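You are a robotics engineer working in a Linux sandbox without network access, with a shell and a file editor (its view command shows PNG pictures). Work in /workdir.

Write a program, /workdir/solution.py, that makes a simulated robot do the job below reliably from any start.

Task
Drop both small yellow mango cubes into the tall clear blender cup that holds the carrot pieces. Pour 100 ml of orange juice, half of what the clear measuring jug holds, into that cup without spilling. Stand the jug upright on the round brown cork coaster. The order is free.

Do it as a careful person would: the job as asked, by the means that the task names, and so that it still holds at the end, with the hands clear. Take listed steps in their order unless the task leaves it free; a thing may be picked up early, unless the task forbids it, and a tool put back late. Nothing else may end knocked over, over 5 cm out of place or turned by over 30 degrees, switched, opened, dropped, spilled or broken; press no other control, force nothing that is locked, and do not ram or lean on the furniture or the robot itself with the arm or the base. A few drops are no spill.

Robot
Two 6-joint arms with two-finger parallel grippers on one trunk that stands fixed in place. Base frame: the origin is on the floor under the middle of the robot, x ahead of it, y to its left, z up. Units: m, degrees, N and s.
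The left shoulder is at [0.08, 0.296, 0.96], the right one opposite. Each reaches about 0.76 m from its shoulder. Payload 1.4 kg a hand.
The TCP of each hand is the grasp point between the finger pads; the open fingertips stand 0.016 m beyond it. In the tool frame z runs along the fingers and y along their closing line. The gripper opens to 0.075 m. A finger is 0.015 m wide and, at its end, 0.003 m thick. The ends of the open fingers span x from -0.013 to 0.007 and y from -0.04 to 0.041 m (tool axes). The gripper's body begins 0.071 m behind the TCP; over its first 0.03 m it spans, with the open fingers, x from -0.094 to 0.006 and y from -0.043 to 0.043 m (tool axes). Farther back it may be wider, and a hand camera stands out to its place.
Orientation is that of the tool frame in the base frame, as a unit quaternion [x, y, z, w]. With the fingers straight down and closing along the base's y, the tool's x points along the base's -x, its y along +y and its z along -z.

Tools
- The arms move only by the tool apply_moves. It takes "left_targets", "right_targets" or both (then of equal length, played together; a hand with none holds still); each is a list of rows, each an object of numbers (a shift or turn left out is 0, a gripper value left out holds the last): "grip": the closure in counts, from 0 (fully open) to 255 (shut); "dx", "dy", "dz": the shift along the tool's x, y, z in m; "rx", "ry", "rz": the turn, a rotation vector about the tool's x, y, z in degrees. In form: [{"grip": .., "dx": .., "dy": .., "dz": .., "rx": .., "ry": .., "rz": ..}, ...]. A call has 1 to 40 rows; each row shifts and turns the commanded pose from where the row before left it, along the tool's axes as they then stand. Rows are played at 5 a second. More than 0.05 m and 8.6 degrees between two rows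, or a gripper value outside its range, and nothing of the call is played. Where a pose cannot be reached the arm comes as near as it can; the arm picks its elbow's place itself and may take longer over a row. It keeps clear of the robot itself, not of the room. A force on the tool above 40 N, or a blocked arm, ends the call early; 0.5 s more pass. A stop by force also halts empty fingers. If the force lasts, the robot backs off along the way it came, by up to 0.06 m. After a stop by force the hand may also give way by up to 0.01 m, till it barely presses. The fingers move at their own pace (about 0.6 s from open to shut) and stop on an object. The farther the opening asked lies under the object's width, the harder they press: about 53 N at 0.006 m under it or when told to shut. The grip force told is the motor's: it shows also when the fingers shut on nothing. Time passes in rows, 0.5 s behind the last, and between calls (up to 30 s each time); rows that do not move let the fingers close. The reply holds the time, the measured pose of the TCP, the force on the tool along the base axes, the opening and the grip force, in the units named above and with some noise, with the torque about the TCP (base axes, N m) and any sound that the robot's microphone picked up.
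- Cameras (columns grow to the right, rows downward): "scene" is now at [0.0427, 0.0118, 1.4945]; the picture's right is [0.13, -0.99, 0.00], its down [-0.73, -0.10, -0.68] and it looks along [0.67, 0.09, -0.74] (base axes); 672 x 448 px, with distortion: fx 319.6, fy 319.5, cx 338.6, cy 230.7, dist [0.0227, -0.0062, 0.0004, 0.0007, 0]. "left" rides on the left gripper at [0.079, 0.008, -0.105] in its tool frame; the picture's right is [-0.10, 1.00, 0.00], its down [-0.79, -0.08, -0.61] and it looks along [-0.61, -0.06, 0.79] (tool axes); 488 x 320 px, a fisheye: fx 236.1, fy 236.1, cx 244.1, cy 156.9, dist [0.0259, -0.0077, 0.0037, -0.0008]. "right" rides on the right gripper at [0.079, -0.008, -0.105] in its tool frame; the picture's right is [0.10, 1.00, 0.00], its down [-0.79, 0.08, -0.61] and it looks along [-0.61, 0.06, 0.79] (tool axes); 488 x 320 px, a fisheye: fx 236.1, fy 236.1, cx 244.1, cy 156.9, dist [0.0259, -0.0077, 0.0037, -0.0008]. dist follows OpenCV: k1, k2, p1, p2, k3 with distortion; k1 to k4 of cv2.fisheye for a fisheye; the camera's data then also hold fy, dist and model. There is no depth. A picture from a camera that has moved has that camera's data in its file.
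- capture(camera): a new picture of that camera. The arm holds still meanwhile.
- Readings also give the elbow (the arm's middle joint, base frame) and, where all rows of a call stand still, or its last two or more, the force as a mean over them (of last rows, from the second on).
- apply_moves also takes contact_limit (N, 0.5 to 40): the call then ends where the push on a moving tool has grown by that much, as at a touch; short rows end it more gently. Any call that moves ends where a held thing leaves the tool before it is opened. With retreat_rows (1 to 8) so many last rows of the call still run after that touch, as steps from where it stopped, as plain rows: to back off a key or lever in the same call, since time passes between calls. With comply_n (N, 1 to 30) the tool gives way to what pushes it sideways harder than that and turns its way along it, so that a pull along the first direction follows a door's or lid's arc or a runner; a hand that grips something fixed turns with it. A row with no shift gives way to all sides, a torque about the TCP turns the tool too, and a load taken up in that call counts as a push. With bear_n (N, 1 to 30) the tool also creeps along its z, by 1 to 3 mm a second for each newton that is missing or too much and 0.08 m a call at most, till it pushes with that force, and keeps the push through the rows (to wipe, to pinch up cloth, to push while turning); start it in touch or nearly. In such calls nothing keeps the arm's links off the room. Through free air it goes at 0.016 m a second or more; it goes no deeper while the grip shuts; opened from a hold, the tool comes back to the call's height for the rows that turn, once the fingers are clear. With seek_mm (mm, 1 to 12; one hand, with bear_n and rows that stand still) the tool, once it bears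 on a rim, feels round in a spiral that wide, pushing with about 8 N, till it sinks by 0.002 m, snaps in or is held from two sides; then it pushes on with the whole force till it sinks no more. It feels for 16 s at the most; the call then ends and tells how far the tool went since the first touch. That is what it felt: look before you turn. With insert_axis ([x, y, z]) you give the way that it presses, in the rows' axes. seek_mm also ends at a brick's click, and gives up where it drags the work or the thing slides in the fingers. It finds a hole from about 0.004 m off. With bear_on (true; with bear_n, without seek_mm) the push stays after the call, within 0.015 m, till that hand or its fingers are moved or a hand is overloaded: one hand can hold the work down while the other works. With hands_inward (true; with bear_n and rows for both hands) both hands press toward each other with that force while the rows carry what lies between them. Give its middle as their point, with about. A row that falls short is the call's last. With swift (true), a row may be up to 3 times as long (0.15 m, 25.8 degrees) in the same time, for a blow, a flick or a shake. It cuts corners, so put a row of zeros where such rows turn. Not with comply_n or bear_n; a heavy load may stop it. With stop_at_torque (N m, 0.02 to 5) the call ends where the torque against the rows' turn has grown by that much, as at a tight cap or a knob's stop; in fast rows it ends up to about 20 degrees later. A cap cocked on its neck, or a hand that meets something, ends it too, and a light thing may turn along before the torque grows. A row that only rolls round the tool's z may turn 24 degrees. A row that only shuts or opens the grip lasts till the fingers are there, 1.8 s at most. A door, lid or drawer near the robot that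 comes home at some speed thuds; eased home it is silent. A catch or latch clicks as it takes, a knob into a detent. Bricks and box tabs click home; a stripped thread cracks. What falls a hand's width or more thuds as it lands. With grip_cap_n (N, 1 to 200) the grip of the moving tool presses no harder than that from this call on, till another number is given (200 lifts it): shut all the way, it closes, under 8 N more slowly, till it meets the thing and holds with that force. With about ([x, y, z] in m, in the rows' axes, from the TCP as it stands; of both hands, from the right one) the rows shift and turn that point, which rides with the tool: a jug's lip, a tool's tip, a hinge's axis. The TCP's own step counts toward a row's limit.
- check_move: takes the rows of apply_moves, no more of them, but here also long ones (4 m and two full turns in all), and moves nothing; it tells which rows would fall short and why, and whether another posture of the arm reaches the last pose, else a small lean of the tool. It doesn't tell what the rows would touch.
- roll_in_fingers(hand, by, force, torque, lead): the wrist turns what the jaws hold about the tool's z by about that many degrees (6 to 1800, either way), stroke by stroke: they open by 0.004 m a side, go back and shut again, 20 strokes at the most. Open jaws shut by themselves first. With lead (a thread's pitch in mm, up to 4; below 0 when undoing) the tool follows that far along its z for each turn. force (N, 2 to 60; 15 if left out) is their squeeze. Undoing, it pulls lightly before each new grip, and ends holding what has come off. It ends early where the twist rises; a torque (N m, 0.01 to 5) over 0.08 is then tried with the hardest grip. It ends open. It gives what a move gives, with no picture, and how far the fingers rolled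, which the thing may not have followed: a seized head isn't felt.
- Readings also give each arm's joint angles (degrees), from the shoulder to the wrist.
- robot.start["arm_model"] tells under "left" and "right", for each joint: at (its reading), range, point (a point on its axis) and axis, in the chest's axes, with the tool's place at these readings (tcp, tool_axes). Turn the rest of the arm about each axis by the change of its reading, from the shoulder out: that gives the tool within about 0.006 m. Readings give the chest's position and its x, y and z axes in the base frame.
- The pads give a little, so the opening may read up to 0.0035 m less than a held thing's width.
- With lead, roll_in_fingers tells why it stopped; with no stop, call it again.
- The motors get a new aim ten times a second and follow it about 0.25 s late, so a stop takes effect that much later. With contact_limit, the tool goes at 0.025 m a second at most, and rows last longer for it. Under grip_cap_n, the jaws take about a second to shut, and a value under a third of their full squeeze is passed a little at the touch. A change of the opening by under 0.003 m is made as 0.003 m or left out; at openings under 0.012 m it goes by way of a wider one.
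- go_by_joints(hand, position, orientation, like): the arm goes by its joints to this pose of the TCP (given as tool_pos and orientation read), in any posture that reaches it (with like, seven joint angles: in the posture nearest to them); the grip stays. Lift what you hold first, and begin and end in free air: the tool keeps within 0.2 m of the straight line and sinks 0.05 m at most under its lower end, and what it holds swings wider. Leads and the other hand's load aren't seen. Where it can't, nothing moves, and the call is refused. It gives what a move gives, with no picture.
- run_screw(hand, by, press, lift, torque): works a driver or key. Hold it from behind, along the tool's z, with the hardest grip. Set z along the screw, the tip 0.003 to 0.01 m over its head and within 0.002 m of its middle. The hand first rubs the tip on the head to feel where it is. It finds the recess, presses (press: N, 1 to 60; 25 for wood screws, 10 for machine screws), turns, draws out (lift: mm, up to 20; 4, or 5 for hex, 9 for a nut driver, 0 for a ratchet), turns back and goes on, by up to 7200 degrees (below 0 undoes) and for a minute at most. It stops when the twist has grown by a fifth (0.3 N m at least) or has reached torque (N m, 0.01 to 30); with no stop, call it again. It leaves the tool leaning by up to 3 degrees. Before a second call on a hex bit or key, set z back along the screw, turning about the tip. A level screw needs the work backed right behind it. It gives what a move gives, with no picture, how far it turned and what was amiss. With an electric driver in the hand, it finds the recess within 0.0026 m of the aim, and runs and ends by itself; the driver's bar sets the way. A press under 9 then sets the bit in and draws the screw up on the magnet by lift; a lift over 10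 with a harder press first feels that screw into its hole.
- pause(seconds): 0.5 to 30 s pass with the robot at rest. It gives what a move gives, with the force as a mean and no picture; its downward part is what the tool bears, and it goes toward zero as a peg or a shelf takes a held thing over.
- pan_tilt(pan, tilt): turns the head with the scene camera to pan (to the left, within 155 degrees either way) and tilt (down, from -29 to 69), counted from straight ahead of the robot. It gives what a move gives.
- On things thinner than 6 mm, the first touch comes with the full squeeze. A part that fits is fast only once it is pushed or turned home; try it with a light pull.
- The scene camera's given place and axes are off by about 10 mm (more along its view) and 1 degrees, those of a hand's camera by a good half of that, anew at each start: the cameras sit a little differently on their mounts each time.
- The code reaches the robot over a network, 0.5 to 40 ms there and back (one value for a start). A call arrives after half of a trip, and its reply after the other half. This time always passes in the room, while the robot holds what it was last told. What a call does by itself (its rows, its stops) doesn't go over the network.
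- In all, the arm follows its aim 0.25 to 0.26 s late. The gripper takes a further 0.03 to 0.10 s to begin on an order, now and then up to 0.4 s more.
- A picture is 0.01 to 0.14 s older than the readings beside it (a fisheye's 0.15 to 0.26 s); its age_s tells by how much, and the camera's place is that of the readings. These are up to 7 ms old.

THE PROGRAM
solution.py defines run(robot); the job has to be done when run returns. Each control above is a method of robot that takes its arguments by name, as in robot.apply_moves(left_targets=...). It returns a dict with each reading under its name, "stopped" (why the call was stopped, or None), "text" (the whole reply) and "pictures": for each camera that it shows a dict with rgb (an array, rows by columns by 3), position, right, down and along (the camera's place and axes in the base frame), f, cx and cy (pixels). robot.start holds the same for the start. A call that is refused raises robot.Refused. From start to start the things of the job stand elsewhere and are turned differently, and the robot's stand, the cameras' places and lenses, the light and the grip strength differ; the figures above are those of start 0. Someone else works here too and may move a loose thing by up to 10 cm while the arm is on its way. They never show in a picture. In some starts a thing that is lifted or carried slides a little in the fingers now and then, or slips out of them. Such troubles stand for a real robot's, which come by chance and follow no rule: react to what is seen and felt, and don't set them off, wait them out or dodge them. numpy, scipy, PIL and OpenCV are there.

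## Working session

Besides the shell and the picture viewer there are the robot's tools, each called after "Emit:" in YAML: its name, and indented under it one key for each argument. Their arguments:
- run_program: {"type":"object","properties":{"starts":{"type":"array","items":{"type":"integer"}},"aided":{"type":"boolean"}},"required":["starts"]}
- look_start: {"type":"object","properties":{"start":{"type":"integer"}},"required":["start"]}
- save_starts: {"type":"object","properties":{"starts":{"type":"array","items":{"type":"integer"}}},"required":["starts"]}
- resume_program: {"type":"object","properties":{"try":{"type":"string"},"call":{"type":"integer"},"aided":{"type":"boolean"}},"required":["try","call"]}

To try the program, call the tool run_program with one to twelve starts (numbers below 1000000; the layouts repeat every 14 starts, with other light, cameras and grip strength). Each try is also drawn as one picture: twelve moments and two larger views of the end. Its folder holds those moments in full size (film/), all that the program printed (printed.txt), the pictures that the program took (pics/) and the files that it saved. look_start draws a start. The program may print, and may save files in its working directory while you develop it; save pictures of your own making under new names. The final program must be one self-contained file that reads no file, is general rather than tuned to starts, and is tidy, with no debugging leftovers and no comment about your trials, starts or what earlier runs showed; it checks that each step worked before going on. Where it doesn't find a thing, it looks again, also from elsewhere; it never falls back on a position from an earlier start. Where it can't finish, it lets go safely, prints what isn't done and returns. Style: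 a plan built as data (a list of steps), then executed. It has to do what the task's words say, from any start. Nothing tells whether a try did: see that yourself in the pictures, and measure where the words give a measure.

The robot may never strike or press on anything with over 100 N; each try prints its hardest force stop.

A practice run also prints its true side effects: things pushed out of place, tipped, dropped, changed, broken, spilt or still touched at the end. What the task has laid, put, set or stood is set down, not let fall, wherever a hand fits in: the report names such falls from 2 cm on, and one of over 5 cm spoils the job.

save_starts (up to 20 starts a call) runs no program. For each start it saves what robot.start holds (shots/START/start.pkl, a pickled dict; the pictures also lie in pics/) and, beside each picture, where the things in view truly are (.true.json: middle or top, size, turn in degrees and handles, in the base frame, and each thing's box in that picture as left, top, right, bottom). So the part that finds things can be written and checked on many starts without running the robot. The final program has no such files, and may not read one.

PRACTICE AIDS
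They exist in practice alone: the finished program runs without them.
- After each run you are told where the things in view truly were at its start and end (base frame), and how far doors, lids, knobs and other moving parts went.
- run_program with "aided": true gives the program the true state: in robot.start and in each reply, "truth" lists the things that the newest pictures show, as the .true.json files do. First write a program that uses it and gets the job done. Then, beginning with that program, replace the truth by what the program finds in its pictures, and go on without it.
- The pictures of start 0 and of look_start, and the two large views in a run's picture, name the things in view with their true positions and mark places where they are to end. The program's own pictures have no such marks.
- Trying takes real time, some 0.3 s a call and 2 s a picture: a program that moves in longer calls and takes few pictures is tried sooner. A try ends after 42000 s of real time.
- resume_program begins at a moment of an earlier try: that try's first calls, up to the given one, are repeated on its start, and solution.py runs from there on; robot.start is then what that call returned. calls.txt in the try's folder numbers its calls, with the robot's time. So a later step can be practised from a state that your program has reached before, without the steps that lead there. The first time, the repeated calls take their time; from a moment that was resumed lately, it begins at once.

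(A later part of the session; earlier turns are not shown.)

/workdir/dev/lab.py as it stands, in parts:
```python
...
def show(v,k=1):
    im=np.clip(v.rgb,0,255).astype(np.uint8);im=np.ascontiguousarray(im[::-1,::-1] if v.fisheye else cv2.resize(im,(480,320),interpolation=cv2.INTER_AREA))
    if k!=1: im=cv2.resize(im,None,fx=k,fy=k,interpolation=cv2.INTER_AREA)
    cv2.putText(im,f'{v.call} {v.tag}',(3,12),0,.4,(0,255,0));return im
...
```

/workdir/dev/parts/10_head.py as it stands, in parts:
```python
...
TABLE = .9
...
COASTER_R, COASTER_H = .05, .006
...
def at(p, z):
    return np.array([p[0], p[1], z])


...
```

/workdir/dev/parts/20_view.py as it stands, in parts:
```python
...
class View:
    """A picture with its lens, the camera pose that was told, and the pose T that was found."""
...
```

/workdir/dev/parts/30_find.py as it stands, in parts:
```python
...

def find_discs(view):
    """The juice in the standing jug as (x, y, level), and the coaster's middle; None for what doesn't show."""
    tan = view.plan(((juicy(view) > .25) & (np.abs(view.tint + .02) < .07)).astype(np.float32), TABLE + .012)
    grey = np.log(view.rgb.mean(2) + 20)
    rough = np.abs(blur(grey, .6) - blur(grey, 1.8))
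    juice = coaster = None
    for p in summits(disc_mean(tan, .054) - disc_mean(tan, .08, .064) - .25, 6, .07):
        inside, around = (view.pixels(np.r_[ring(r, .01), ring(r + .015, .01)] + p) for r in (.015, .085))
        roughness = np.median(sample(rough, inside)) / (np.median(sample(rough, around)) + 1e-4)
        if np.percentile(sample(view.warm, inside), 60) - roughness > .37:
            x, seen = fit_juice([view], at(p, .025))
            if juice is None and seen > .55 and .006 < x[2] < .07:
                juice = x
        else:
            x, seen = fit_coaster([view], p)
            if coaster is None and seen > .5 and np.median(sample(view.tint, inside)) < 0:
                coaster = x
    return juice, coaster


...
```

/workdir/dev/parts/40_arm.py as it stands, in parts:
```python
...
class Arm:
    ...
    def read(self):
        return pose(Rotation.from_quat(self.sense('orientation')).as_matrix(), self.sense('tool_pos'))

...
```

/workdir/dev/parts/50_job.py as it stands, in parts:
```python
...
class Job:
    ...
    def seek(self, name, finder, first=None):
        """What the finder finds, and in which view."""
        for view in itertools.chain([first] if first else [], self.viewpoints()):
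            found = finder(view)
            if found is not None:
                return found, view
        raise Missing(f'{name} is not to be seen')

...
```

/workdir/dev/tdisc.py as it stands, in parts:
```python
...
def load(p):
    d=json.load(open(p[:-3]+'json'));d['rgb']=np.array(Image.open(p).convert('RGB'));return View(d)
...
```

```bash
cd /workdir; sed -n 1,345p dev/parts/50_job.py
```

```text
# ---------------------------------------------------------------- ways to hold and tip the jug

def rim_grasp(azimuth, side):
    """The tool's pose in the jug's frame, pinching the wall so far round from the handle (side 1: jug on the right)."""
    return pose(spin(toward(azimuth + 90), 2.2) @ aim(azimuth - 82 * side, 30), .0575 * toward(azimuth) + .133 * UP)


def tipped_jug(cup, way, tilt):
    """The jug's pose, tipped toward a heading; its lip comes over the cup as its wall clears the cup's rim."""
    R = spin(toward(way + 90), tilt) @ spin(UP, way + 180)
    back, high = (np.interp(tilt, [0, 30, 50, 68], v) for v in ([.08, .054, .027, .022], [.02, .036, .023, .009]))
    return pose(R, at(cup, TABLE + CUP_H + high) - back * toward(way) - R @ LIP)


def standing(place, yaw, z=TABLE):
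    return pose(spin(UP, yaw), at(place, z))


def tilt_of(jug):
    return np.degrees(np.arccos(min(jug[2, 2], 1)))


def weight(ml):
    """The weight of the jug with this much juice, in full jugs."""
    return .38 + .62 * ml / 200


def brim_tilt(ml):
    """The tilt at which this much juice just reaches the lip."""
    return 71.4 - (ml - 100) / ML_PER_DEGREE


GRASPS = [(azimuth * way, side) for azimuth in (27, 36, 45, 65, 85, 105, 125) for way in (1, -1) for side in (1, -1)]
TILTS = 0, 15, 30, 42, 54, 66, 78
ML_PER_DEGREE = 11.8
HOVER = .027 * UP


# ---------------------------------------------------------------- the job

class Job:
    def __init__(self, robot):
        self.robot, self.reading = robot, robot.start
        self.arms = [Arm(self, 'left'), Arm(self, 'right')]
        self.map = self.counter = self.clutter = None
        self.cup = self.cup_view = self.coaster = self.juice = self.handle = None
        self.floor = np.full(GRID.shape[:2], TABLE)
        self.foot = TABLE       # the height that the jug stands at
        self.dropped = 0        # cubes let go over the cup
        self.slipped = False    # whether a cube has left the fingers by itself
        self.tried = []         # places at which a cube was sought
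        self.full = None        # ml seen in the jug before the pour
        self.poured = 0.        # ml
        self.way = None         # the heading that the jug is tipped toward, while it is

    def other(self, arm):
        return self.arms[arm is self.arms[0]]

    def holder(self):
        return next((arm for arm in self.arms if arm.jug is not None), None)

    def held_ml(self):
        return juice_ml(self.juice[2])

    def clearance(self, middles, radii, with_jug=True, with_counter=True):
        """The least gap from each set of balls to the counter, the trunk, the cup and the standing jug."""
        posts = [((0, 0), .11, 1.6)]
        if self.cup is not None:
            r = np.interp(middles[..., 2] + radii - TABLE, [0, .06, .15, .17], [.028, .041, .043, CUP_R + .002])
            posts.append((self.cup, r, TABLE + CUP_H))
        if with_jug and self.juice is not None and self.holder() is None:
            place, top = self.juice[:2], self.foot + JUG_H
            if self.handle is None:
                posts.append((place, .108, top))
            else:
                posts += [(place + out * toward(self.handle)[:2], r, top)
                          for out, r in ((0, .061), (.085, .025), (-.05, .02))]
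        least = np.where(with_counter & (middles[..., 0] > .2), middles[..., 2] - self.floor[cell(middles)], 1)
        for place, r, top in posts:
            out, over = norm(middles[..., :2] - place, axis=-1) - r, middles[..., 2] - top
            least = np.minimum(least, np.where((out > 0) & (over > 0), np.hypot(out, over), np.maximum(out, over)))
        return (least - radii).min(-1)

    # ------------------------------------------------------------ looking

    def calibrate(self):
        """Draw both arms back, make the map, and find where the cameras and hands truly are."""
        shots = []
        for arm in self.arms:
            y, views = arm.goal[1, 3], [arm.snap()]
            arm.follow([pose(aim(0, 78), [min(arm.goal[0, 3], .27), y, 1.04]),
                        pose(aim(-15 * arm.sign, 62), [.25, .33 * arm.sign, 1.09])])
            views.append(arm.snap())
            arm.follow([arm.home])
            views.append(arm.snap())
            arm.mount = find_mount(views, arm.told_mount, float(arm.sense('opening')))
            shots += [(arm, view) for view in views]
        self.robot.pan_tilt(pan=0, tilt=48)
        self.map = Map(View(self.robot.capture(camera='scene')['pictures']['scene']))
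        shots = [(arm, view) for arm, view in shots if arm.place(view)]
        if len({arm.side for arm, _ in shots}) < 2:
            raise Trouble("a hand camera's pictures don't match the counter")
        self.map.level([view for _, view in shots])
        for arm, view in shots:
            arm.learn(view)
            arm.goal = arm.where()
        flat = np.concatenate([hit(self.map.view.T, view.ties[1]) for _, view in shots])
        hull = cv2.convexHull(np.stack(cell(flat)[::-1], -1).astype(np.int32))
        self.counter = cv2.fillConvexPoly(np.zeros(GRID.shape[:2], np.uint8), hull, 1) > 0

    def calibrated(self):
        return self.counter is not None

    def overview(self):
        view = View(self.robot.capture(camera='scene')['pictures']['scene'])
        view.T = view.told @ inv(self.map.view.told) @ self.map.view.T
        if norm(gap(view.told, self.map.view.told)) > .002:
            self.map.locate(view)
        return view

    def viewpoints(self):
        """Pictures of the counter: from the head, and then, for as long as more are asked for, from elsewhere."""
        yield self.overview()
        for arm in self.arms:
            if arm.jug is None:
                yield arm.look()
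                with suppress(Trouble):
                    arm.travel(pose(aim(-25 * arm.sign, 52), [.34, .26 * arm.sign, 1.14]))
                    view = arm.look()
                    arm.travel(arm.home)
                    yield view
        for pan in 25, -25:
            self.robot.pan_tilt(pan=pan, tilt=50)
            view = self.overview()
            self.robot.pan_tilt(pan=0, tilt=48)
            yield view

    def seek(self, name, finder, first=None):
        """What the finder finds, and in which view."""
        for view in itertools.chain([first] if first else [], self.viewpoints()):
            found = finder(view)
            if found is not None:
                return found, view
        raise Missing(f'{name} is not to be seen')

    def park(self, but=None):
        for arm in self.arms:
            if arm is not but and arm.jug is None and not arm.is_home():
                arm.travel(arm.home)

    def parked(self):
        return all(arm.is_home() for arm in self.arms)

    def survey(self):
        """With the hands drawn back, find the cup, the jug, the coaster, and what else lies about."""
        self.park()
        view = self.overview()
        if not self.cup_is_unmoved([view]):
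            self.cup, self.cup_view = self.seek('the blender cup', find_cup, view)
        juice, juice_view = self.seek('the jug', lambda v: find_discs(v)[0], view)
        coaster = find_discs(view)[1]
        if coaster is not None and norm(coaster - juice[:2]) > .03:
            self.coaster = coaster
        elif self.coaster is not None and norm(self.coaster - juice[:2]) > .1:
            self.coaster = None
        on_coaster = self.coaster is not None and norm(self.coaster - juice[:2]) < .045
        self.foot = TABLE + COASTER_H * on_coaster
        eye = juice_view.T[:3, 3]
        juice[:2] += (eye - juice)[:2] * (self.foot - TABLE) / (eye[2] - TABLE)
        if self.juice is None or norm(juice[:2] - self.juice[:2]) > .01:
            self.handle = None
        self.juice = juice
        things = ndimage.binary_opening(view.plan(np.abs(view.warm)) > .25, np.ones((5, 5)))
        things &= norm(GRID[..., :2] - 1.03 * juice[:2], axis=-1) > .085
        if self.coaster is not None:
            things &= norm(GRID[..., :2] - self.coaster, axis=-1) > .063
        self.clutter = CELL * ndimage.distance_transform_edt(~things)
        self.floor = np.where(self.clutter < .055, TABLE + .05, TABLE)
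        return view

    def check_coaster(self):
        """Bring the coaster's place up to date, though the jug may hide part of it; True if it has hardly moved."""
        known = self.coaster

        def coaster_in(view):
            if known is not None:
                place, seen = fit_coaster([view], known, (3, 2.5))
                if seen > .3 and norm(place - known) < .005:
                    return known
            return find_discs(view)[1]

        self.coaster = self.seek('the coaster', coaster_in)[0]
        return known is not None and norm(self.coaster - known) < .005

    def cup_is_unmoved(self, views):
        """Whether any of these pictures shows the cup where it was; its place is refined by those that do."""
        if self.cup is None:
            return False
        fits = [fit_cup([view], self.cup, (8, 4, 2.5) if view.fisheye else (3, 2.5)) for view in views]
        good = [view for view, (place, seen) in zip(views, fits) if seen > .25 and norm(place - self.cup) < .012]
        if good:
            self.cup = fit_cup([self.cup_view] + good, self.cup)[0]
        return bool(good)

    # ------------------------------------------------------------ the mango cubes

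    def is_other_fruit(self, place):
        """Whether the map's picture shows something yellow at this place, though both cubes were elsewhere."""
        first = self.map.view
        around = first.pixels(np.r_[ring(.01, 0), ring(.025, 0)] + place)
        elsewhere = max(self.dropped, sum(norm(place - p) > .03 for p in find_cubes(first)))
        return elsewhere >= 2 and sample(mango_coloured(first).astype(np.float32), around).mean() > .05

    def tries_at(self, place):
        return sum(norm(place - p) < .004 for p in self.tried)

    def loose_cubes(self, view):
        """The cubes that a picture shows outside the cup and the juice, the least tried first."""
        hulls = [cv2.convexHull(view.pixels(X).astype(np.float32))
                 for X in (CUP_POINTS + at(self.cup, TABLE), standing_juice(self.juice, self.foot))]
        cubes = [p for p in find_cubes(view)
                 if all(cv2.pointPolygonTest(hull, view.pixels(p).tolist(), False) < 0 for hull in hulls)
                 and not (view.fisheye and self.is_other_fruit(p))]
        patience = 3 if self.dropped < 2 or self.slipped else 1
        return [p for p in sorted(cubes, key=self.tries_at) if self.tries_at(p) < patience]

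    def over_cup(self, arm, high):
        """The steepest tool pose that an arm can hold this high over the cup's mouth, or None."""
        heading = bearing(self.cup - arm.kin.base[:2])
        for pitch, off in itertools.product(range(45, -15, -5), (0, 20, -20)):
            low, top = (pose(aim(heading + off, pitch), at(self.cup, TABLE + CUP_H + z)) for z in (.025, .055))
            if arm.room([low, top]).min() > ROOM and arm.clearance(top) > .02:
                return shifted(low, (high - .025) * UP)
        return None

    def cube_grasp(self, block, arms, aligned=True):
        """The arm and tool pose that pinch a piece most steeply, most clearly and most squarely on its faces."""
        middle, options = block[:3, 3], []
        tip = at(middle, max(put(block, BLOCK)[:, 2].min() - ROUNDING, TABLE) + .005)
        headings, pitches = np.array(list(itertools.product(range(-100, 101, 5), range(32, 63, 2)))).T
        tools = np.array([pose(R, tip + at(.002 * R[:, 2], 0) - R @ TIP) for R in map(aim, headings, pitches)])
        askew = np.degrees(np.arccos(np.minimum(np.abs(tools[:, :3, 1] @ block[:3, :3]), 1)))
        askew = (askew * [1.5, 1, 1] + [14, 0, 8]).min(1)       # the ends of the ridge hold better than its slopes
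        for arm in arms:
            if self.over_cup(arm, .03) is None:
                continue
            room, (middles, radii) = arm.room(tools), arm.balls(tools, hand=SLIM_HAND)
            camera = middles[:, len(SLIM_HAND) - 1]
            over = camera[:, 2] - np.where(self.clutter[cell(camera)] > .022, TABLE, BOARD) - .024
            clear = self.clearance(middles, radii, with_counter=False)
            merit = .6 * pitches + 1000 * np.minimum(over, .015) + np.minimum(room, 12)
            merit += np.interp(clear, [-.003, .008, .02, .04], [-90, -35, -15, 0])
            merit -= .1 * np.abs(headings - bearing(middle - arm.kin.base)) + aligned * (.5 * askew + .04 * askew ** 2)
            merit[(room < ROOM) | (clear < -.003) | (over < 0)] = -np.inf
            if np.isfinite(merit.max()):
                options.append((merit.max(), arm, tools[merit.argmax()]))
        if not options:
            raise Trouble('a mango cube lies out of reach')
        return max(options, key=lambda option: option[0])[1:]

    def pick_cube(self, cube, eye):
        """Take the cube that was seen from eye at about this place; each new try first looks from higher up."""
        tries = self.tries_at(cube)
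        self.tried.append(cube)
        arm, grasp = self.cube_grasp(pose(np.eye(3), cube), self.arms, aligned=False)
        arm.grip(PINCH)
        arm.travel(arm.stand_off(grasp, .045, .085 + .025 * tries))
        planes = sight_cube(arm.look(), cube, .04)
        block = None if planes is None else fit_block(planes, eye, cube)
        if block is None:
            raise Trouble('the mango cube is not where it seemed to be')
        arm, grasp = self.cube_grasp(block, self.arms)
        self.park(but=arm)
        arm.grip(PINCH)
        arm.travel(arm.stand_off(grasp, .01, .045))
        arm.settle(arm.stand_off(grasp, .003, .022), .004)
        more = sight_cube(arm.look(), block[:3, 3], .01)
        if more is None and not tries:
            raise Trouble('the mango cube does not show before the fingers')
        closer = None if more is None else fit_block(np.r_[planes, more], eye, cube)
        if closer is not None:      # glare on a face can spoil the outline
            grasp = shifted(grasp, closer[:3, 3] - block[:3, 3])
        arm.settle(grasp)
        arm.pinch()
        arm.follow([arm.stand_off(grasp, .005, .03), arm.stand_off(grasp, .015, .05)], .012)
        if not arm.pinches():
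            raise Trouble('the fingers did not get the mango cube')
        arm.cube = grasp

    def drop_cube(self):
        view = self.survey()
        if all(arm.cube is None for arm in self.arms):
            cube, view = self.seek('a mango cube', lambda v: next(iter(self.loose_cubes(v)), None), view)
            self.pick_cube(cube, view.T[:3, 3])
        arm = next(arm for arm in self.arms if arm.cube is not None)
        above = self.over_cup(arm, .055)
        if above is None:
            self.put_cube_back(arm)
            raise Trouble(f"the blender cup is out of the {arm.side} arm's reach")
        beside = shifted(above, [-.06, .09 * np.sign(arm.cube[1, 3] - self.cup[1]), 0])     # over bare counter
        if arm.room(beside) > ROOM and arm.clearance(beside) > CLEAR:
            arm.travel(beside)
        arm.travel(above)
        if not self.cup_is_unmoved([arm.look(), self.overview()]):
            raise Trouble('the blender cup has moved')
        arm.settle(pose(above[:3, :3], at(self.cup, TABLE + CUP_H + .027)), .004)
        if not arm.pinches():
            raise Trouble('the mango cube slipped out on the way')
        arm.grip(PINCH)
        arm.cube = None
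        self.dropped += 1
        arm.follow([above], .015)

    def put_cube_back(self, arm):
        arm.travel(arm.stand_off(arm.cube, .01, .045))
        arm.follow([shifted(arm.cube, .004 * UP)], .01)
        arm.grip(PINCH)
        arm.follow([arm.stand_off(arm.cube, .01, .05)], .015)
        arm.cube = None

    def cubes_are_in(self):
        if self.dropped < 2 or any(arm.cube is not None for arm in self.arms):
            return False
        views = itertools.chain([self.survey()], self.viewpoints() if self.slipped else [])
        return not any(map(self.loose_cubes, views))

    # ------------------------------------------------------------ choosing how to move the jug

    def ease(self, arm, grasp, jugs):
        """How easily an arm can take or leave the jug at these poses: 1 is well, under 0 not at all."""
        tools = np.array(jugs) @ grasp
        high = tools.copy()
        high[..., 2, 3] += .045
        room = np.minimum(arm.room(tools), arm.room(high))
        bent = np.degrees(np.abs(arm.kin.solve(tools)[0][..., 4]))
        clear = self.clearance(*arm.balls(tools), with_jug=False)
        return np.minimum.reduce([(room - ROOM) / 15, (clear - .012) / .03, (70 - bent) / 25, np.ones(room.shape)])

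    def free_stands(self, places, z):
        """The jug's poses at these places that keep its handle off the cup."""
        jugs = np.array([standing(p, yaw, z) for p in places for yaw in range(0, 360, 10)])
        balls = JUG_BALLS[:, :3] @ np.swapaxes(jugs[:, :3, :3], 1, 2) + jugs[:, None, :3, 3]
        off_cup = norm(balls[..., :2] - self.cup, axis=-1) - JUG_BALLS[:, 3] - CUP_R
        return jugs[(off_cup[:, 2] > .03) & (off_cup[:, 4] > .012) & (self.clutter[cell(balls[:, 2])] > .01)]
```

```bash
cd /workdir; sed -n 345,663p dev/parts/50_job.py
```

```text
    def spare_stands(self):
        inland = CELL * ndimage.distance_transform_edt(np.pad(self.counter, 1))[1:-1, 1:-1]
        free = (inland > .08) & (self.clutter > .075) & (norm(GRID[..., :2] - self.cup, axis=-1) > .135)
        free &= (GRID[..., 0] < .65) & (np.abs(GRID[..., 1]) < .42)
        if self.coaster is not None:
            free &= norm(GRID[..., :2] - self.coaster, axis=-1) > .115
        return self.free_stands(GRID[::14, ::14][free[::14, ::14]], TABLE)

    def watch_pose(self, arm, grasp, way, least):
        """Where the other hand best sees the juice from the side during the pour: a merit and the tool pose."""
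        helper = self.other(arm)
        jugs = np.array([tipped_jug(self.cup, way, tilt) for tilt in TILTS])
        deep = put(jugs[-2], [-.04, 0, .01])
        side, far, off = np.array(list(itertools.product(range(-90, 91, 10), (.24, .3, .36), (-30, -15, 0, 15, 30)))).T
        eyes = at(deep, TABLE + CUP_H - .005) - far[:, None] * toward(side)
        turns = [aim(heading, 24) for heading in side + off]
        tools = np.array([pose(R, eye - R @ helper.mount[:3, 3]) for R, eye in zip(turns, eyes)])
        beside = np.abs(toward(side + 90)[:, :2] @ (self.cup - deep[:2]))
        merit = np.minimum(beside, .12) / .06 - 1 - 2 * (far - .24) - np.abs(off) / 150
        merit[(helper.room(tools) < ROOM + 4) | (self.clearance(*helper.balls(tools), with_jug=False) < .03)] = -1
        theirs, their_radii = arm.balls(jugs @ grasp, inv(grasp))
        for i in np.argsort(-merit):
            if merit[i] > least and balls_apart(theirs, their_radii, *helper.balls(tools[i])).min() > .04:
                return merit[i], tools[i]
        return -1, None

    def pour_way(self, arm, grasp, least=0.):
        """The best heading to tip the jug toward: its ease, the heading, and the watching hand's pose."""
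        ways = np.arange(-180, 180, 6)
        jugs = np.array([[tipped_jug(self.cup, way, tilt) for tilt in TILTS] for way in ways])
        ease = np.minimum((arm.room(jugs @ grasp).min(1) - ROOM - 4) / 15, 1)
        ease[self.clearance(*arm.balls(jugs @ grasp), with_jug=False).min(1) < .02 * (1 + least)] = -1
        best = least, None, None
        for i in np.flatnonzero(ease > least):
            merit, watch = self.watch_pose(arm, grasp, ways[i], least)
            if min(merit, ease[i]) > best[0]:
                best = min(merit, ease[i]), ways[i], watch
        return best

    def plan_lifts(self, pour, held=None):
        """The fewest and easiest lifts that get the juice poured (if asked) and the jug onto the coaster.

        Returns the first of them: the arm, its grasp, whether it pours, and the poses that it may leave the jug in.
        """
        holds = [(arm, rim_grasp(*g), abs(g[0]) < 50) for arm in self.arms for g in GRASPS]
        if held:
            holds.append((held, inv(held.jug), False))
        spare, last = self.spare_stands(), self.free_stands([self.coaster], TABLE + COASTER_H)

        def price(ease):
            return np.where(ease > 0, .8 * (1 - ease) ** 2, np.inf)

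        def prices(jugs):
            return np.array([price(self.ease(arm, grasp, jugs)) for arm, grasp, _ in holds])

        via = prices(spare) + 2 * np.maximum(.19 - norm(spare[:, :2, 3] - self.cup, axis=1), 0)
        leave, stands = np.c_[via, prices(last)], np.r_[spare, last]
        tipping = np.array([price(np.array(self.pour_way(arm, grasp)[0])) if pour and fit else np.inf
                            for arm, grasp, fit in holds])
        after = np.r_[np.full(len(spare), np.inf), np.zeros(len(last))]     # the cost from each stand on, once poured
        before = np.full(len(stands), np.inf)
        for _ in range(3):
            emptied = (leave + after).min(1)
            filled = np.minimum((leave + before).min(1), tipping + emptied)
            after[:len(spare)] = (1 + via + emptied[:, None]).min(0)
            before[:len(spare)] = (1 + via + filled[:, None]).min(0)
        total = filled if pour else emptied
        if not held:
            total = total + prices([standing(self.juice, self.handle, self.foot)])[:, 0]
        i = len(holds) - 1 if held else total.argmin()
        if not np.isfinite(total[i]):
            raise Trouble('the jug cannot be brought to where it is needed')
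        pours = pour and tipping[i] + emptied[i] <= filled[i]
        cost = leave[i] + (before if pour and not pours else after)
        cost += .3 * norm(stands[:, :2, 3] - self.juice[:2], axis=1)
        cost += .001 * np.degrees(np.abs(holds[i][0].kin.solve(stands @ holds[i][1])[0][:, 4]))
        return holds[i][0], holds[i][1], pours, stands[cost.argmin()]

    # ------------------------------------------------------------ handling the jug

    def inspect_jug(self):
        """Look at the standing jug from nearby, till its place and the way its handle points are sure."""
        arms = sorted(self.arms, key=lambda a: norm(self.juice[:2] - a.kin.base[:2]))
        views = [self.overview()]
        for arm, back, round_by in itertools.product(arms, (.11, .03), (25, -25, 0, 50, -50)):
            heading = bearing(self.juice - arm.kin.base) + round_by
            poses = np.array([pose(aim(heading, pitch), at(self.juice, z) - (back + more) * toward(heading))
                              for z in (1.09, 1.12) for more in (0, .04) for pitch in (58, 52, 46, 40)])
            poses = poses[(arm.room(poses) > ROOM) & (self.clearance(*arm.balls(poses)) > CLEAR)]
            if not len(poses):
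                continue
            self.park(but=arm)
            arm.shut()
            arm.travel(poses[0])
            views.append(arm.look())
            juice, seen = fit_juice(views, self.juice, self.foot)
            if seen < .4 or fit_juice(views[-1:], juice, self.foot, [2.5])[1] < .25:
                raise Trouble('the jug is no longer where it was')
            handle, lead = find_handle(views, juice, self.foot)
            if len(views) > 2 and lead > .18:
                self.juice, self.handle = juice, handle
                return
        raise Trouble("the jug's handle is not to be made out")

    def see_held_jug(self, arm):
        """Bring the jug's pose in the fingers up to date; returns how far its foot has moved in them."""
        view = arm.look()
        tool = view.T @ inv(arm.mount)
        jug, score = find_rim(view, tool @ arm.jug, tool[:3, 3], HELD)
        if score < .7:
            swung, its_score = find_rim(view, tool @ arm.jug, tool[:3, 3], 2.5 * HELD)
            if its_score > max(score + .35, .8):
                jug, score = swung, its_score
        if score < .35 or arm.sense('opening') < .002:
            raise Trouble('the jug is not to be made out in the fingers')
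        before, arm.jug = arm.jug, inv(tool) @ jug
        return norm(gap(arm.jug, before)[:3])

    def jug_is_unmoved(self, views, if_hidden):
        for view in views:
            juice, seen = fit_juice([view], self.juice, self.foot, (4, 2.5))
            if seen > .3 and norm(juice - self.juice) < .007:
                return True
        return if_hidden and all(find_discs(view)[0] is None for view in views)

    def lift_jug(self, arm, grasp):
        jug = standing(self.juice, self.handle, self.foot)
        self.park(but=arm)
        arm.grip(.036)
        arm.travel(shifted(jug @ grasp, .05 * UP))
        arm.settle(shifted(jug @ grasp, .036 * UP), .004)
        found, score = find_rim(arm.look(), jug, put(jug, grasp[:3, 3]), STANDING)
        rim_is_there = score > .7 and norm(gap(found, jug)[:3]) < .008
        if not self.jug_is_unmoved([self.overview(), self.other(arm).look()], rim_is_there):
            raise Trouble('the jug is no longer where it was')
        arm.settle(shifted(jug @ grasp, .03 * UP), .003)
        arm.settle(shifted(jug @ grasp, .008 * UP), .003)
        arm.look()
        arm.settle(jug @ grasp)
        if not .002 < arm.grip(0, 25) < .012:
            raise Trouble("the fingers did not get the jug's wall")
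        arm.jug, arm.load = inv(arm.where()) @ jug, weight(self.held_ml())
        arm.follow([shifted(arm.goal, HOVER)], .01)
        self.see_held_jug(arm)

    def stand_jug(self, arm, stand):
        """Set down the jug that hangs over a stand, and let go."""
        self.see_held_jug(arm)
        for _ in range(3):
            arm.settle(shifted(stand, .014 * UP) @ inv(arm.jug))
            if self.see_held_jug(arm) < .005:
                break
        arm.settle(shifted(stand, .005 * UP) @ inv(arm.jug))
        down = shifted(stand, -.001 * UP) @ inv(arm.jug)
        with suppress(Trouble):
            arm.follow([down], .003)
        arm.load, arm.trim = 0., np.zeros(6)
        with suppress(Trouble):
            arm.follow([down], .006, 1.5)
        arm.grip(.036)
        arm.jug = None
        self.foot, self.handle, self.juice = stand[2, 3], bearing(stand[:3, 0]), at(stand[:3, 3], self.juice[2])
        arm.follow([shifted(down, .05 * UP)], .012)

    def take_jug(self, pour):
        """Pick the jug up by a hold that serves for pouring, or for reaching the coaster; restand it as need be."""
        for _ in range(4):
            self.survey()
            if self.coaster is None:
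                self.check_coaster()
            self.inspect_jug()
            arm, grasp, pours, stand = self.plan_lifts(pour)
            self.lift_jug(arm, grasp)
            if pours or not pour:
                return arm
            arm.carry(shifted(stand, HOVER))
            self.stand_jug(arm, stand)
        raise Trouble('no hold on the jug serves')

    def put_jug_away(self):
        """Take the jug to the coaster, or to a place on the counter from which the next lift gets it there."""
        arm = self.holder() or self.take_jug(False)
        for _ in range(3):
            stand = self.plan_lifts(False, arm)[3]
            arm.carry(shifted(stand, HOVER))
            if stand[2, 3] == TABLE or self.check_coaster():
                return self.stand_jug(arm, stand)
        raise Trouble('the coaster keeps moving')

    def jug_is_on_coaster(self):
        if self.holder():
            return False
        self.survey()
        return self.coaster is not None and norm(self.juice[:2] - self.coaster) < .016

    # ------------------------------------------------------------ pouring

    def tip(self, arm, tilt, turn, rest=0):
        """Tip the jug to a tilt, by turn degrees a row: onward in steered stages, back raised against its sag."""
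        start = tilt_of(arm.goal @ arm.jug)
        tilts = np.linspace(start, tilt, int(abs(tilt - start) / 5) + 2)[1:]
        poses = [tipped_jug(self.cup, self.way, t) @ inv(arm.jug) for t in tilts]
        if tilt < start:
            return arm.follow([shifted(T, .012 * UP) for T in poses], .012, turn, rest)
        for T in poses:
            arm.follow([T], .012, turn, rest * (T is poses[-1]))
            arm.steer(.6)

    def read_juice(self, arm, ml):
        """Measure the juice with the other hand's camera; returns how far the jug is off its place, None if unseen."""
        ml, off, seen = measure_juice(self.other(arm).look(), arm.where() @ arm.jug, ml)
        if seen < .5 or norm(off) > .015:
            return None
        self.juice[2], arm.load = juice_level(ml), weight(ml)
        return off

    def poise(self, arm):
        """Hold the jug tipped over the cup, just short of pouring, and measure what it holds."""
        for _ in range(3):
            tilt = brim_tilt(self.held_ml()) - 8
            self.tip(arm, tilt, 2, 2)
            self.see_held_jug(arm)
            off = self.read_juice(arm, self.held_ml())
            if off is not None:
                arm.bias[6:9] += off
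                self.tip(arm, tilt + 3, 1, 6)
                if self.read_juice(arm, self.held_ml()) is not None:
                    return
        raise Trouble('the juice in the tipped jug is not to be made out')

    def bring_jug_to_cup(self):
        arm = self.take_jug(True)
        helper = self.other(arm)
        _, way, watch = self.pour_way(arm, inv(arm.jug), -.3)
        if way is None:
            raise Trouble('the jug cannot be tipped over the cup from this hold')
        upright = tipped_jug(self.cup, way, 0)
        low = pose(upright[:3, :3], at(upright[:3, 3], TABLE) + HOVER - .01 * toward(way)) @ inv(arm.jug)
        if arm.room(low) > ROOM and arm.clearance(low, arm.jug) > .02:
            arm.travel(low)
        arm.carry(upright)
        helper.shut()
        helper.travel(watch)
        self.way = way
        for tilt in 4, 35:
            self.tip(arm, tilt, 2.5)
            self.see_held_jug(arm)
            if not (self.cup_is_unmoved([helper.look()]) or self.cup_is_unmoved([self.overview()])):
                raise Trouble('the blender cup has moved')
        return arm

    def gone_ml(self):
        """What has left the jug; the camera's measure is scaled a little by its having held twice the dose."""
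        return (self.full - self.held_ml()) * np.clip(2 * POUR_ML / self.full, .93, 1.07)

    def pour(self):
        """Tip the jug on by ever smaller steps, till the juice in it has gone down by the dose."""
        arm = self.bring_jug_to_cup()
        self.poise(arm)
        self.full = self.full or self.held_ml()
        self.poured = self.gone_ml()
        tilt = brim_tilt(self.full - POUR_ML) - 2.5
        while not self.juice_is_poured():
            if tilt > TILTS[-1]:
                raise Trouble('the juice does not run as it should')
            self.tip(arm, tilt, .5, 8)
            off = self.read_juice(arm, self.held_ml() - .4 * (POUR_ML - self.gone_ml()))
            gone, sure = self.gone_ml(), off is not None and norm(off) < .008
            if gone > POUR_ML - 3 or not sure:
                self.poise(arm)
                self.poured = (gone + self.gone_ml()) / 2 if sure else self.gone_ml()
            tilt += np.clip(.45 * (POUR_ML + 2 - self.gone_ml()) / ML_PER_DEGREE, .3, 1.6)
        self.right_jug(arm)
        self.park()

    def right_jug(self, arm):
        if self.way is not None:
            self.tip(arm, 0, 3)
            self.way = None

    def juice_is_poured(self):
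        return self.poured > POUR_ML - 8

    # ------------------------------------------------------------ after trouble

    def regroup(self):
        """Stand a held jug on the nearest free part of the counter, and get both hands clear."""
        for arm in self.arms:
            if arm.cube is not None and not arm.pinches():
                arm.cube, self.slipped = None, True
                self.dropped += int(norm(arm.where()[:2, 3] - self.cup) < CUP_R)
            if arm.sense('opening') < .002:
                arm.jug, arm.load = None, 0.
            if arm.jug is None and arm.cube is None and arm.clearance(arm.where()) < CLEAR:
                with suppress(Trouble):
                    arm.grip(max(arm.sense('opening'), .036))
                    arm.follow([arm.stand_off(arm.goal, 0, .05)], .012)
        arm = self.holder()
        if arm:
            self.right_jug(arm)
            with suppress(Trouble):
                self.park()
            stands = self.spare_stands()
            ease = self.ease(arm, inv(arm.jug), stands)
            stand = stands[(np.minimum(ease, .6) - norm(stands[:, :2, 3] - self.juice[:2], axis=1)).argmax()]
            arm.carry(shifted(stand, HOVER))
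            self.stand_jug(arm, stand)
        self.way = None
        self.park()

    def let_go(self):
        self.regroup()
        for arm in self.arms:
            if arm.cube is not None:
                self.put_cube_back(arm)
        self.park()
```

```bash
cd /workdir; cat dev/parts/40_arm.py; cat dev/lab.py dev/lint.py dev/verify.py
```

```text
# ---------------------------------------------------------------- the arms

HAND = np.array([[-.002, .02, .002, .012], [-.002, -.02, .002, .012], [-.017, .028, -.03, .024],
                 [-.017, -.028, -.03, .024], [-.02, .03, -.068, .03], [-.02, -.03, -.068, .03],
                 [-.068, .03, -.07, .03], [-.068, -.03, -.07, .03], [-.044, 0, -.115, .045],
                 [-.044, 0, -.166, .05], [-.1, 0, -.166, .04], [.035, 0, -.125, .015],
                 [.087, 0, -.115, .026]])       # balls (x, y, z, r) round fingers, wrist and, last, the camera
PINCH = .046                        # the opening with which the fingers come down round a mango cube
EDGES = [np.linspace(a, b, 8) for y in (PINCH / 2, CUBE / 2) for a, b in (
    ([.003, y, .016], [.0065, y + .028, -.062]), ([0, y, .012], [-.083, y, -.071]),
    ([-.094, 0, -.071], [-.094, .043, -.071]), ([-.094, .043, -.071], [.0065, y + .028, -.062]))]
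SLIM_HAND = np.r_[[[x, side * y, z, 0] for x, y, z in np.concatenate(EDGES) for side in (1, -1)],
                  HAND[8:] + [0, 0, 0, .008]]   # the same, with the very edges of the fingers and the gripper's body
TIP = np.array([.006, 0, .016])     # the lowest point of the fingers when they point down and ahead
JUG_BALLS = np.array([[0, 0, .055, .055], [0, 0, .105, .064], [.088, 0, .05, .02], [.088, 0, .11, .02],
                      [-.058, 0, .135, .014]])
GIVE = np.radians([0, 2.2, 3.8, 17, 17, 15])    # how far each joint yields to the full jug, per metre of lever
ROOM, CLEAR = 4, .025                           # degrees kept from joint limits, metres kept from things


class Arm:
    """One arm: takes poses in the map's frame and allows for how far it truly lies from its readings."""

    def __init__(self, job, side):
        self.job, self.side, self.kin = job, side, Kinematics(job.reading, side)
        self.sign = 1 if side == 'left' else -1
        self.command = self.goal = self.read()
        self.mount = self.told_mount = inv(self.command) @ View(job.reading['pictures'][side]).told
        self.bias = np.zeros(12)        # six joint offsets, then a shift and a turn of the tool
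        self.doubt = np.diag(np.repeat([.035, .008, .012], [6, 3, 3]) ** 2)
        self.cube = None                # the tool pose at which it took the cube that it holds
        self.jug = None                 # the jug's pose in the tool frame while this hand has it
        self.load = 0.                  # the weight that it bears, in full jugs
        self.trim = np.zeros(6)         # what steering has added to the joints' aims
        self.home = pose(aim(-10 * self.sign, 56), [.24, .47 * self.sign, 1.11])

    def sense(self, name):
        return np.array(self.job.reading[f'{self.side}_{name}'])

    def read(self):
        return pose(Rotation.from_quat(self.sense('orientation')).as_matrix(), self.sense('tool_pos'))

    def _effect(self, T):
        return np.c_[self.kin.jacobian(T), np.eye(6)]

    def where(self):
        T = self.read()
        return nudged(T, self._effect(T) @ self.bias)

    def as_read(self, T):
        return nudged(T, -self._effect(nudged(T, -self._effect(T) @ self.bias)) @ self.bias)

    def is_home(self):
        return norm(gap(self.where(), self.home)[:3]) < .04

    def snap(self):
        view = View(self.job.robot.capture(camera=self.side)['pictures'][self.side])
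        view.read = view.told @ inv(self.told_mount)
        return view

    def place(self, view):
        """Give a picture of this hand its true pose, as far as the map shows it."""
        view.told = view.read @ self.mount
        view.T = nudged(view.read, self._effect(view.read) @ self.bias) @ self.mount
        return self.job.map.locate(view)

    def learn(self, view):
        """Update the bias from a located picture (a Kalman step)."""
        H = self._effect(view.read)
        P = self.doubt + np.diag(np.repeat([.007, .001, .002], [6, 3, 3]) ** 2)
        gain = P @ H.T @ inv(H @ P @ H.T + np.diag(np.repeat([.0003, .001], 3) ** 2))
        self.bias = self.bias + gain @ (gap(view.T @ inv(self.mount), view.read) - H @ self.bias)
        self.doubt = P - gain @ H @ P

    def look(self):
        view = self.snap()
        if self.place(view):
            self.learn(view)
        return view

    def _send(self, rows, aims, **options):
        """Play rows that lead through these aims, and keep track of the command if they end early."""
        reply = self.job.reading = self.job.robot.apply_moves(**{f'{self.side}_targets': rows}, **options)
        short = re.search(r'row (\d+):.*?short by ([\d.]+) m and ([\d.]+)', reply['text'])
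        self.command, now = aims[-1], self.read()
        if reply['stopped']:
            self.command = now
        elif short:
            T = aims[int(short[1]) - 1]
            self.command = pose((now if float(short[3]) else T)[:3, :3], (now if float(short[2]) else T)[:3, 3])
        else:
            return
        self.goal, self.trim = self.where(), np.zeros(6)
        raise Trouble(reply['stopped'] or f'the {self.side} arm fell short')

    def _aim_for(self, T):
        """The command that brings the tool to T, against the sag under its load."""
        T = self.as_read(T)
        q = self.kin.solve(T)[0] + self.trim
        if self.load:
            lever = T[:3, :3] @ put(self.jug, .045 * UP)
            q = q + self.load * GIVE * (self.kin.jacobian(T).T @ np.r_[UP, np.cross(lever, UP)])
        q[2] = max(q[2], np.radians(9) - self.kin.crook)
        return self.kin.tool(np.clip(q, self.kin.low + .01, self.kin.high - .01))

    def follow(self, poses, step=.03, turn=7., rest=0):
        """Go through these poses in straight lines, easing in and out, by at most step and turn a row."""
        path = np.concatenate([line(A, B) for A, B in zip([self.goal] + list(poses), poses)])
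        aims = [self.command] + [self._aim_for(T) for T in path]
        hops = np.array([gap(B, A) for A, B in zip(aims, aims[1:])])
        run = np.r_[0, np.cumsum(np.maximum(norm(hops[:, :3], axis=1) / step,
                                            np.degrees(norm(hops[:, 3:], axis=1)) / turn) + 1e-9)]
        count = int(run[-1]) + 3
        pace = np.minimum(np.minimum(np.arange(count), np.arange(count)[::-1]) + 1, 3)
        places = np.interp(np.cumsum(pace) / pace.sum() * run[-1], run, np.arange(len(run))) * (1 - 1e-9)
        aims = [nudged(aims[int(k)], hops[int(k)] * (k % 1)) for k in np.r_[places, [places[-1]] * rest]]
        steps = [gap(inv(A) @ B, np.eye(4)) for A, B in zip([self.command] + aims, aims)]
        rows = [dict(zip(('dx', 'dy', 'dz', 'rx', 'ry', 'rz'), np.r_[d[:3], np.degrees(d[3:])].tolist()))
                for d in steps]
        for i in range(0, len(rows), 40):
            self._send(rows[i:i + 40], aims[i:i + 40])
        self.goal = path[-1]

    def steer(self, gain):
        """Add to the joints' aims a share of what they lag behind the goal."""
        most = .024 + .04 * self.load
        lag = self.kin.solve(self.as_read(self.goal))[0] - self.kin.solve(self.read())[0]
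        self.trim = np.clip(self.trim + gain * lag, -most, most)

    def settle(self, T, within=.0018):
        """Go to T, and push on against the joints' friction and sag until the tool is there."""
        self.follow([T], .01, 3)
        for _ in range(3):
            off = gap(self.as_read(T), self.read())
            if norm(off[:3]) < within and norm(off[3:]) < 7 * within:
                break
            self.steer(.9)
            self.follow([T], .01, 3)

    def grip(self, opening, force=200, via=()):
        """Bring the fingers to an opening, by way of others if given; returns the opening that they reach."""
        if via or not opening or abs(self.sense('opening') - opening) > .004:
            rows = [{'grip': round(255 * (1 - width / .075))} for width in (*via, opening)] + [{'dz': 0.}]
            with suppress(Trouble):
                self._send(rows, [self.command] * len(rows), grip_cap_n=force)
        if opening and self.sense('opening') < opening - .006:
            raise Trouble(f'the {self.side} fingers did not open')
        return float(self.sense('opening'))

    def pinch(self):
        """Close on something soft in short, ever tighter strokes, as a long one may overrun the force cap."""
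        for opening in np.arange(.0278, .0125, -.0012):
            self.grip(opening, 2, [opening + .005])
            if self.sense('finger_force') > 1.5:
                break

    def pinches(self):
        """Whether something soft is between the fingers; they close up first if they feel nothing."""
        return (self.sense('opening') if self.sense('finger_force') > .4 else self.grip(0, 2)) > .008

    def shut(self):
        """Close the empty fingers, so that they hide less of the camera's view."""
        if self.sense('opening') > .003:
            self.grip(0, 10)

    def balls(self, T, jug=None, hand=HAND):
        """Balls round the hand, what it holds and the forearm, at tool poses: their middles and radii."""
        own = hand if jug is None else np.r_[hand, np.c_[put(jug, JUG_BALLS[:, :3]), JUG_BALLS[:, 3]]]
        middles = own[:, :3] @ np.swapaxes(T[..., :3, :3], -1, -2) + T[..., None, :3, 3]
        return np.concatenate([middles, self.kin.forearm(self.kin.solve(T)[0])], -2), np.r_[own[:, 3], [.05] * 4]

    def room(self, T):
        """The degrees left to the nearest joint limit at tool poses."""
        T = np.array(T)
        T[..., :3, 3] -= self.bias[6:9]
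        T[..., :3, :3] = rot(-self.bias[9:]) @ T[..., :3, :3]
        return self.kin.solve(T, self.bias[:6])[1]

    def stand_off(self, T, away, high):
        """A pose so far behind and above T, with the fingers raised as far as the arm's reach demands."""
        ahead = bearing(T[:3, 2])
        poses = np.array([pose(spin(toward(ahead - 90), up) @ T[:3, :3], T[:3, 3] + high * UP - away * toward(ahead))
                          for up in range(30)])
        return poses[np.minimum(self.room(poses), ROOM + 1).argmax()]

    def clearance(self, T, jug=None):
        other = self.job.other(self)
        balls = self.balls(T, jug)
        return np.minimum(self.job.clearance(*balls), balls_apart(*balls, *other.balls(other.where(), other.jug)))

    def route(self, goal):
        """The poses of a short clear way to the goal (A* over a lattice); a held jug stays upright."""
        nodes = [self.goal, goal]
        for T, back, rise in itertools.product(nodes[:2], (0, .05, .12), (0, .04, .1)):
            nodes.append(shifted(T, rise * UP - back * toward(bearing(T[:3, 2]))))
        for swing, far, z in itertools.product(range(-75, 76, 15), (.28, .38, .48, .56), (1.02, 1.07, 1.125, 1.18)):
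            turns = [aim(swing, 20), aim(swing, 45)] if self.jug is None else \
                [spin(UP, swing + off - bearing(goal[:3, 2])) @ goal[:3, :3] for off in (-30, 0, 30)]
            nodes += [pose(R, at(self.kin.base + far * toward(swing), z)) for R in turns]
        nodes = np.array(nodes)
        room, clear = self.room(nodes), self.clearance(nodes, self.jug)

        def allowed(poses):
            """Near the two ends, as little leeway will do as they have themselves."""
            away = norm(poses[:, None, :3, 3] - nodes[:2, :3, 3], axis=-1)
            need = np.minimum(CLEAR, (clear[:2] - .004 + .2 * away).min(1))
            return (self.room(poses) > min(ROOM, *room[:2] - 1)) & (self.clearance(poses, self.jug) > need)

        def length(a, b):
            d = gap(nodes[a], nodes[b])
            return norm(d[:3]) + .1 * norm(d[3:]) + .03

        usable, done, queue = np.flatnonzero(allowed(nodes)), set(), [(0, 0, [0])]
        while queue:
            _, spent, way = heapq.heappop(queue)
            if way[-1] in done or len(way) > 1 and not allowed(line(nodes[way[-2]], nodes[way[-1]])).all():
                continue
            if way[-1] == 1:
                return nodes[way[1:]]
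            done.add(way[-1])
            for i in set(usable) - done:
                cost = spent + length(way[-1], i)
                heapq.heappush(queue, (cost + (i != 1) * length(i, 1), cost, way + [i]))
        raise Trouble(f'the {self.side} arm has no clear way')

    def travel(self, goal):
        self.trim = np.zeros(6)
        self.follow(self.route(goal), *((.03, 7) if self.jug is None else (.018, 5)))

    def carry(self, jug):
        self.travel(jug @ inv(self.jug))


def balls_apart(middles, radii, others, their_radii):
    """The least gap between each set of balls and one other set."""
    return (norm(middles[..., None, :] - others, axis=-1) - radii[:, None] - their_radii).min((-1, -2))


import glob,pickle,json,time,sys
for f in sorted(glob.glob('/workdir/dev/parts/*.py')): exec(compile(open(f).read(),f,'exec'))
from common import tile,save,start,truth,thing
from vis import zoom
np.set_printoptions(precision=1,suppress=True,linewidth=170)
U6=np.array([1e3]*3+[57.3]*3)
def views(run):
    out=[]
    for d in pickle.load(open(glob.glob(f'/workdir/runs/{run}/views.pkl')[-1],'rb')):
        v=View(d['raw']);v.__dict__.update(d);out.append(v)
    return out
def show(v,k=1):
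    im=np.clip(v.rgb,0,255).astype(np.uint8);im=np.ascontiguousarray(im[::-1,::-1] if v.fisheye else cv2.resize(im,(480,320),interpolation=cv2.INTER_AREA))
    if k!=1: im=cv2.resize(im,None,fx=k,fy=k,interpolation=cv2.INTER_AREA)
    cv2.putText(im,f'{v.call} {v.tag}',(3,12),0,.4,(0,255,0));return im
def calls(run): return pickle.load(open(glob.glob(f'/workdir/runs/{run}/calls.pkl')[-1],'rb'))
BOX=np.array(list(itertools.product((-1,1),repeat=3)))
def edges(B): return np.concatenate([np.linspace(B[i],B[j],8) for i in range(8) for j in range(i) if bin(i^j).count('1')==1])
def commands(run,s,side):
    st=start(s);k=Kinematics(st,side);T=pose(Rotation.from_quat(st[side+'_orientation']).as_matrix(),st[side+'_tool_pos']);out=[]
    for c in calls(run):
        rows=c['kw'].get(side+'_targets')
        if rows:
            Q=[]
            for r in rows:
                d=np.array([r.get(n,0) for n in ('dx','dy','dz','rx','ry','rz')]);T=T@pose(rot(np.radians(d[3:])),d[:3]);Q.append(k.solve(T)[0])
            M=pose(Rotation.from_quat(c[side+'_orientation']).as_matrix(),c[side+'_tool_pos'])
            out.append((c,np.degrees(Q),np.degrees(k.solve(M)[0]),T,M))
    return out
import ast,glob,builtins,symtable
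src=''.join(open(f).read() for f in sorted(glob.glob('/workdir/dev/parts/*.py')));t=ast.parse(src)
own={}
for c in [n for n in t.body if isinstance(n,ast.ClassDef)]:
    own[c.name]={n.name for n in c.body if isinstance(n,ast.FunctionDef)}|{n.attr for n in ast.walk(c) if isinstance(n,ast.Attribute) and isinstance(n.ctx,ast.Store) and getattr(n.value,'id','')=='self'}
    for n in ast.walk(c):
        if isinstance(n,ast.Attribute) and getattr(n.value,'id','')=='self' and n.attr not in own[c.name]: print('no attr',c.name,n.attr,n.lineno)
for n in ast.walk(t):
    if isinstance(n,ast.Attribute):
        k={'arm':'Arm','other':'Arm','job':'Job','Job':'Job','view':'View','kin':'Kinematics','map':'Map'}.get(getattr(n.value,'id',getattr(n.value,'attr','')))
        if k and n.attr not in own[k]|({'read'} if k=='View' else set()): print('no attr',k,n.attr,n.lineno)
top=symtable.symtable(src,'s','exec');names={s.get_name() for s in top.get_symbols() if s.is_assigned() or s.is_imported() or s.is_namespace()}
def walk(tb):
    for s in tb.get_symbols():
        if s.is_global() and s.is_referenced() and s.get_name() not in names and not hasattr(builtins,s.get_name()): print('undefined',s.get_name(),tb.get_name())
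    for c in tb.get_children(): walk(c)
walk(top)
used={n.id for n in ast.walk(t) if isinstance(n,ast.Name) and isinstance(n.ctx,ast.Load)}|{n.attr for n in ast.walk(t) if isinstance(n,ast.Attribute) and isinstance(n.ctx,ast.Load)}
print('unused',(names|set().union(*own.values()))-used-{'run','__init__'},'long',[i+1 for i,l in enumerate(src.split('\n')) if len(l)>120])
from lab import *
from cuplev2 import height
from PIL import Image
import os
def load(f):
    p=json.load(open(f[:-4]+'.json'));p['rgb']=np.array(Image.open(f).convert('RGB'));v=View(p);v.raw=p;return v
def crop(v,X,w,h,size):
    c=v.pixels(X);im=cv2.getRectSubPix(v.raw['rgb'],(w,h),(float(c[0]),float(c[1])))
    return cv2.resize(np.ascontiguousarray(im[::-1,::-1]) if v.fisheye else im,size,interpolation=cv2.INTER_CUBIC)
rows=[]
for d in sorted(sum([glob.glob(f'/workdir/runs/{p}') for p in sys.argv[1:]],[])):
    run=os.path.basename(d);F=sorted(glob.glob(d+'/pics/*.png'))
    S=load([f for f in F if 'scene' in f and abs(json.load(open(f[:-4]+'.json'))['along'][1])<.05][-1]);S0=load([f for f in F if 'scene' in f][2]);cup=find_cup(S0)
    t,b=height(S,cup)
    print(run,'cup level %.1f mm -> about %.0f ml'%(t-b,95+(t-b-48.4)))
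    H=[(f,np.array(json.load(open(f[:-4]+'.json'))['position'])) for f in F if 'scene' not in f]
    W=[f for f,p in H if sum(norm(p-q)<.002 for _,q in H)>=7 and f>F[len(F)//2]]
    a,z=load(W[-9 if len(W)>9 else 2]),load(W[-1])
    ims=[crop(S,at(cup,.93)+[0,-.06,0],270,170,(445,280)),crop(S,at(cup,1.0),56,76,(206,280)),crop(a,at(cup,.985),84,104,(226,280))]
    im=np.hstack(ims);cv2.putText(im,run,(3,14),0,.5,(0,255,0));rows.append(im)
save(cv2.resize(tile(rows,2),None,fx=.85,fy=.85,interpolation=cv2.INTER_AREA),'z')
```

```bash
cd /workdir/dev; python - <<'E'
import re
p='parts/30_find.py';s=open(p).read()
s=s.replace('''def find_discs(view):
    """The juice in the standing jug as (x, y, level), and the coaster's middle; None for what doesn't show."""
''','''def find_discs(view, expected=None):
    """The juice in the standing jug as (x, y, level), and the coaster's middle; None for what doesn't show.

    Where the juice is expected less of its outline will do, as the coaster's rim may run into it.
    """
''')
s=s.replace('''            if juice is None and seen > .55 and .006 < x[2] < .07:
''','''            least = .4 if expected is not None and norm(x - expected) < .03 else .55
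            if juice is None and seen > least and .006 < x[2] < .07:
''')
open(p,'w').write(s)
p='parts/50_job.py';s=open(p).read()
s=s.replace("self.seek('the jug', lambda v: find_discs(v)[0], view)","self.seek('the jug', lambda v: find_discs(v, self.juice)[0], view)")
open(p,'w').write(s)
E
python lint.py
cat > t62b.py <<'E'
from lab import *
V={}
for n,d in pickle.load(open('v62.pkl','rb')).items():
    v=View.__new__(View);v.__dict__.update(d);V[n]=v
c=[find_discs(v)[1] for n,v in V.items() if n<20][0];print('coaster',c*1000)
for n,v in V.items():
    if n<220: continue
    j=find_discs(v,at(c,.018))[0]
    if j is None: print(n,v.fisheye,None);continue
    eye=v.T[:3,3];j[:2]+=(eye-j)[:2]*COASTER_H/(eye[2]-TABLE)
    print(n,v.fisheye,j*1000,'off %.1f'%(1000*norm(j[:2]-c)))
E
python t62b.py; ls ../runs/048_start57; cat ../runs/048_start57/printed.txt; tail -30 ../runs/048_start57/calls.txt | cut -c1-200
```

```text
unused set() long []
coaster [415.   86.6]
220 True [409.7  95.5  32.3] off 10.3
222 True [406.7  92.5  32.6] off 10.1
224 True [417.6  80.2  22.3] off 7.0
227 False [408.6  81.2  31.8] off 8.4
228 False [408.7  81.3  31.8] off 8.3
229 True [405.6 101.4  29.8] off 17.5
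230 False [408.7  81.2  31.6] off 8.3
231 False [408.7  81.2  31.7] off 8.3
232 True [405.6 101.5  29.9] off 17.5
233 False [408.8  81.1  31.6] off 8.3
235 True [404.8  85.7  30.8] off 10.2
237 True [409.6  95.6  32.3] off 10.4
239 True [406.8  92.7  32.2] off 10.2
241 True [417.7  80.1  22.3] off 7.1
243 False [408.8  81.2  31.7] off 8.3
244 False [408.7  81.4  31.6] off 8.2
245 True [405.5 101.8  29.9] off 17.9
calls.txt
film
film.png
pics
printed.txt
solution.py
Cubes dropped: 2. Juice poured, as seen in the jug: 107 ml.
128 203.1 s apply_moves
129 203.1 s capture
130 204.2 s capture
131 207.7 s apply_moves
132 207.7 s capture
133 213.7 s apply_moves
134 216.9 s apply_moves
135 219.9 s apply_moves
136 220.0 s capture
137 220.1 s capture
138 222.4 s apply_moves
139 223.5 s apply_moves
140 224.7 s apply_moves
141 225.8 s apply_moves
142 225.8 s capture
143 229.3 s apply_moves
144 231.0 s apply_moves
145 232.4 s apply_moves
146 233.6 s apply_moves
147 233.6 s capture
148 235.9 s apply_moves
149 237.1 s apply_moves
150 238.2 s apply_moves
151 239.3 s apply_moves
152 240.7 s apply_moves
153 242.6 s apply_moves
154 243.7 s apply_moves
155 245.5 s apply_moves
156 251.6 s apply_moves
157 251.6 s capture
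```

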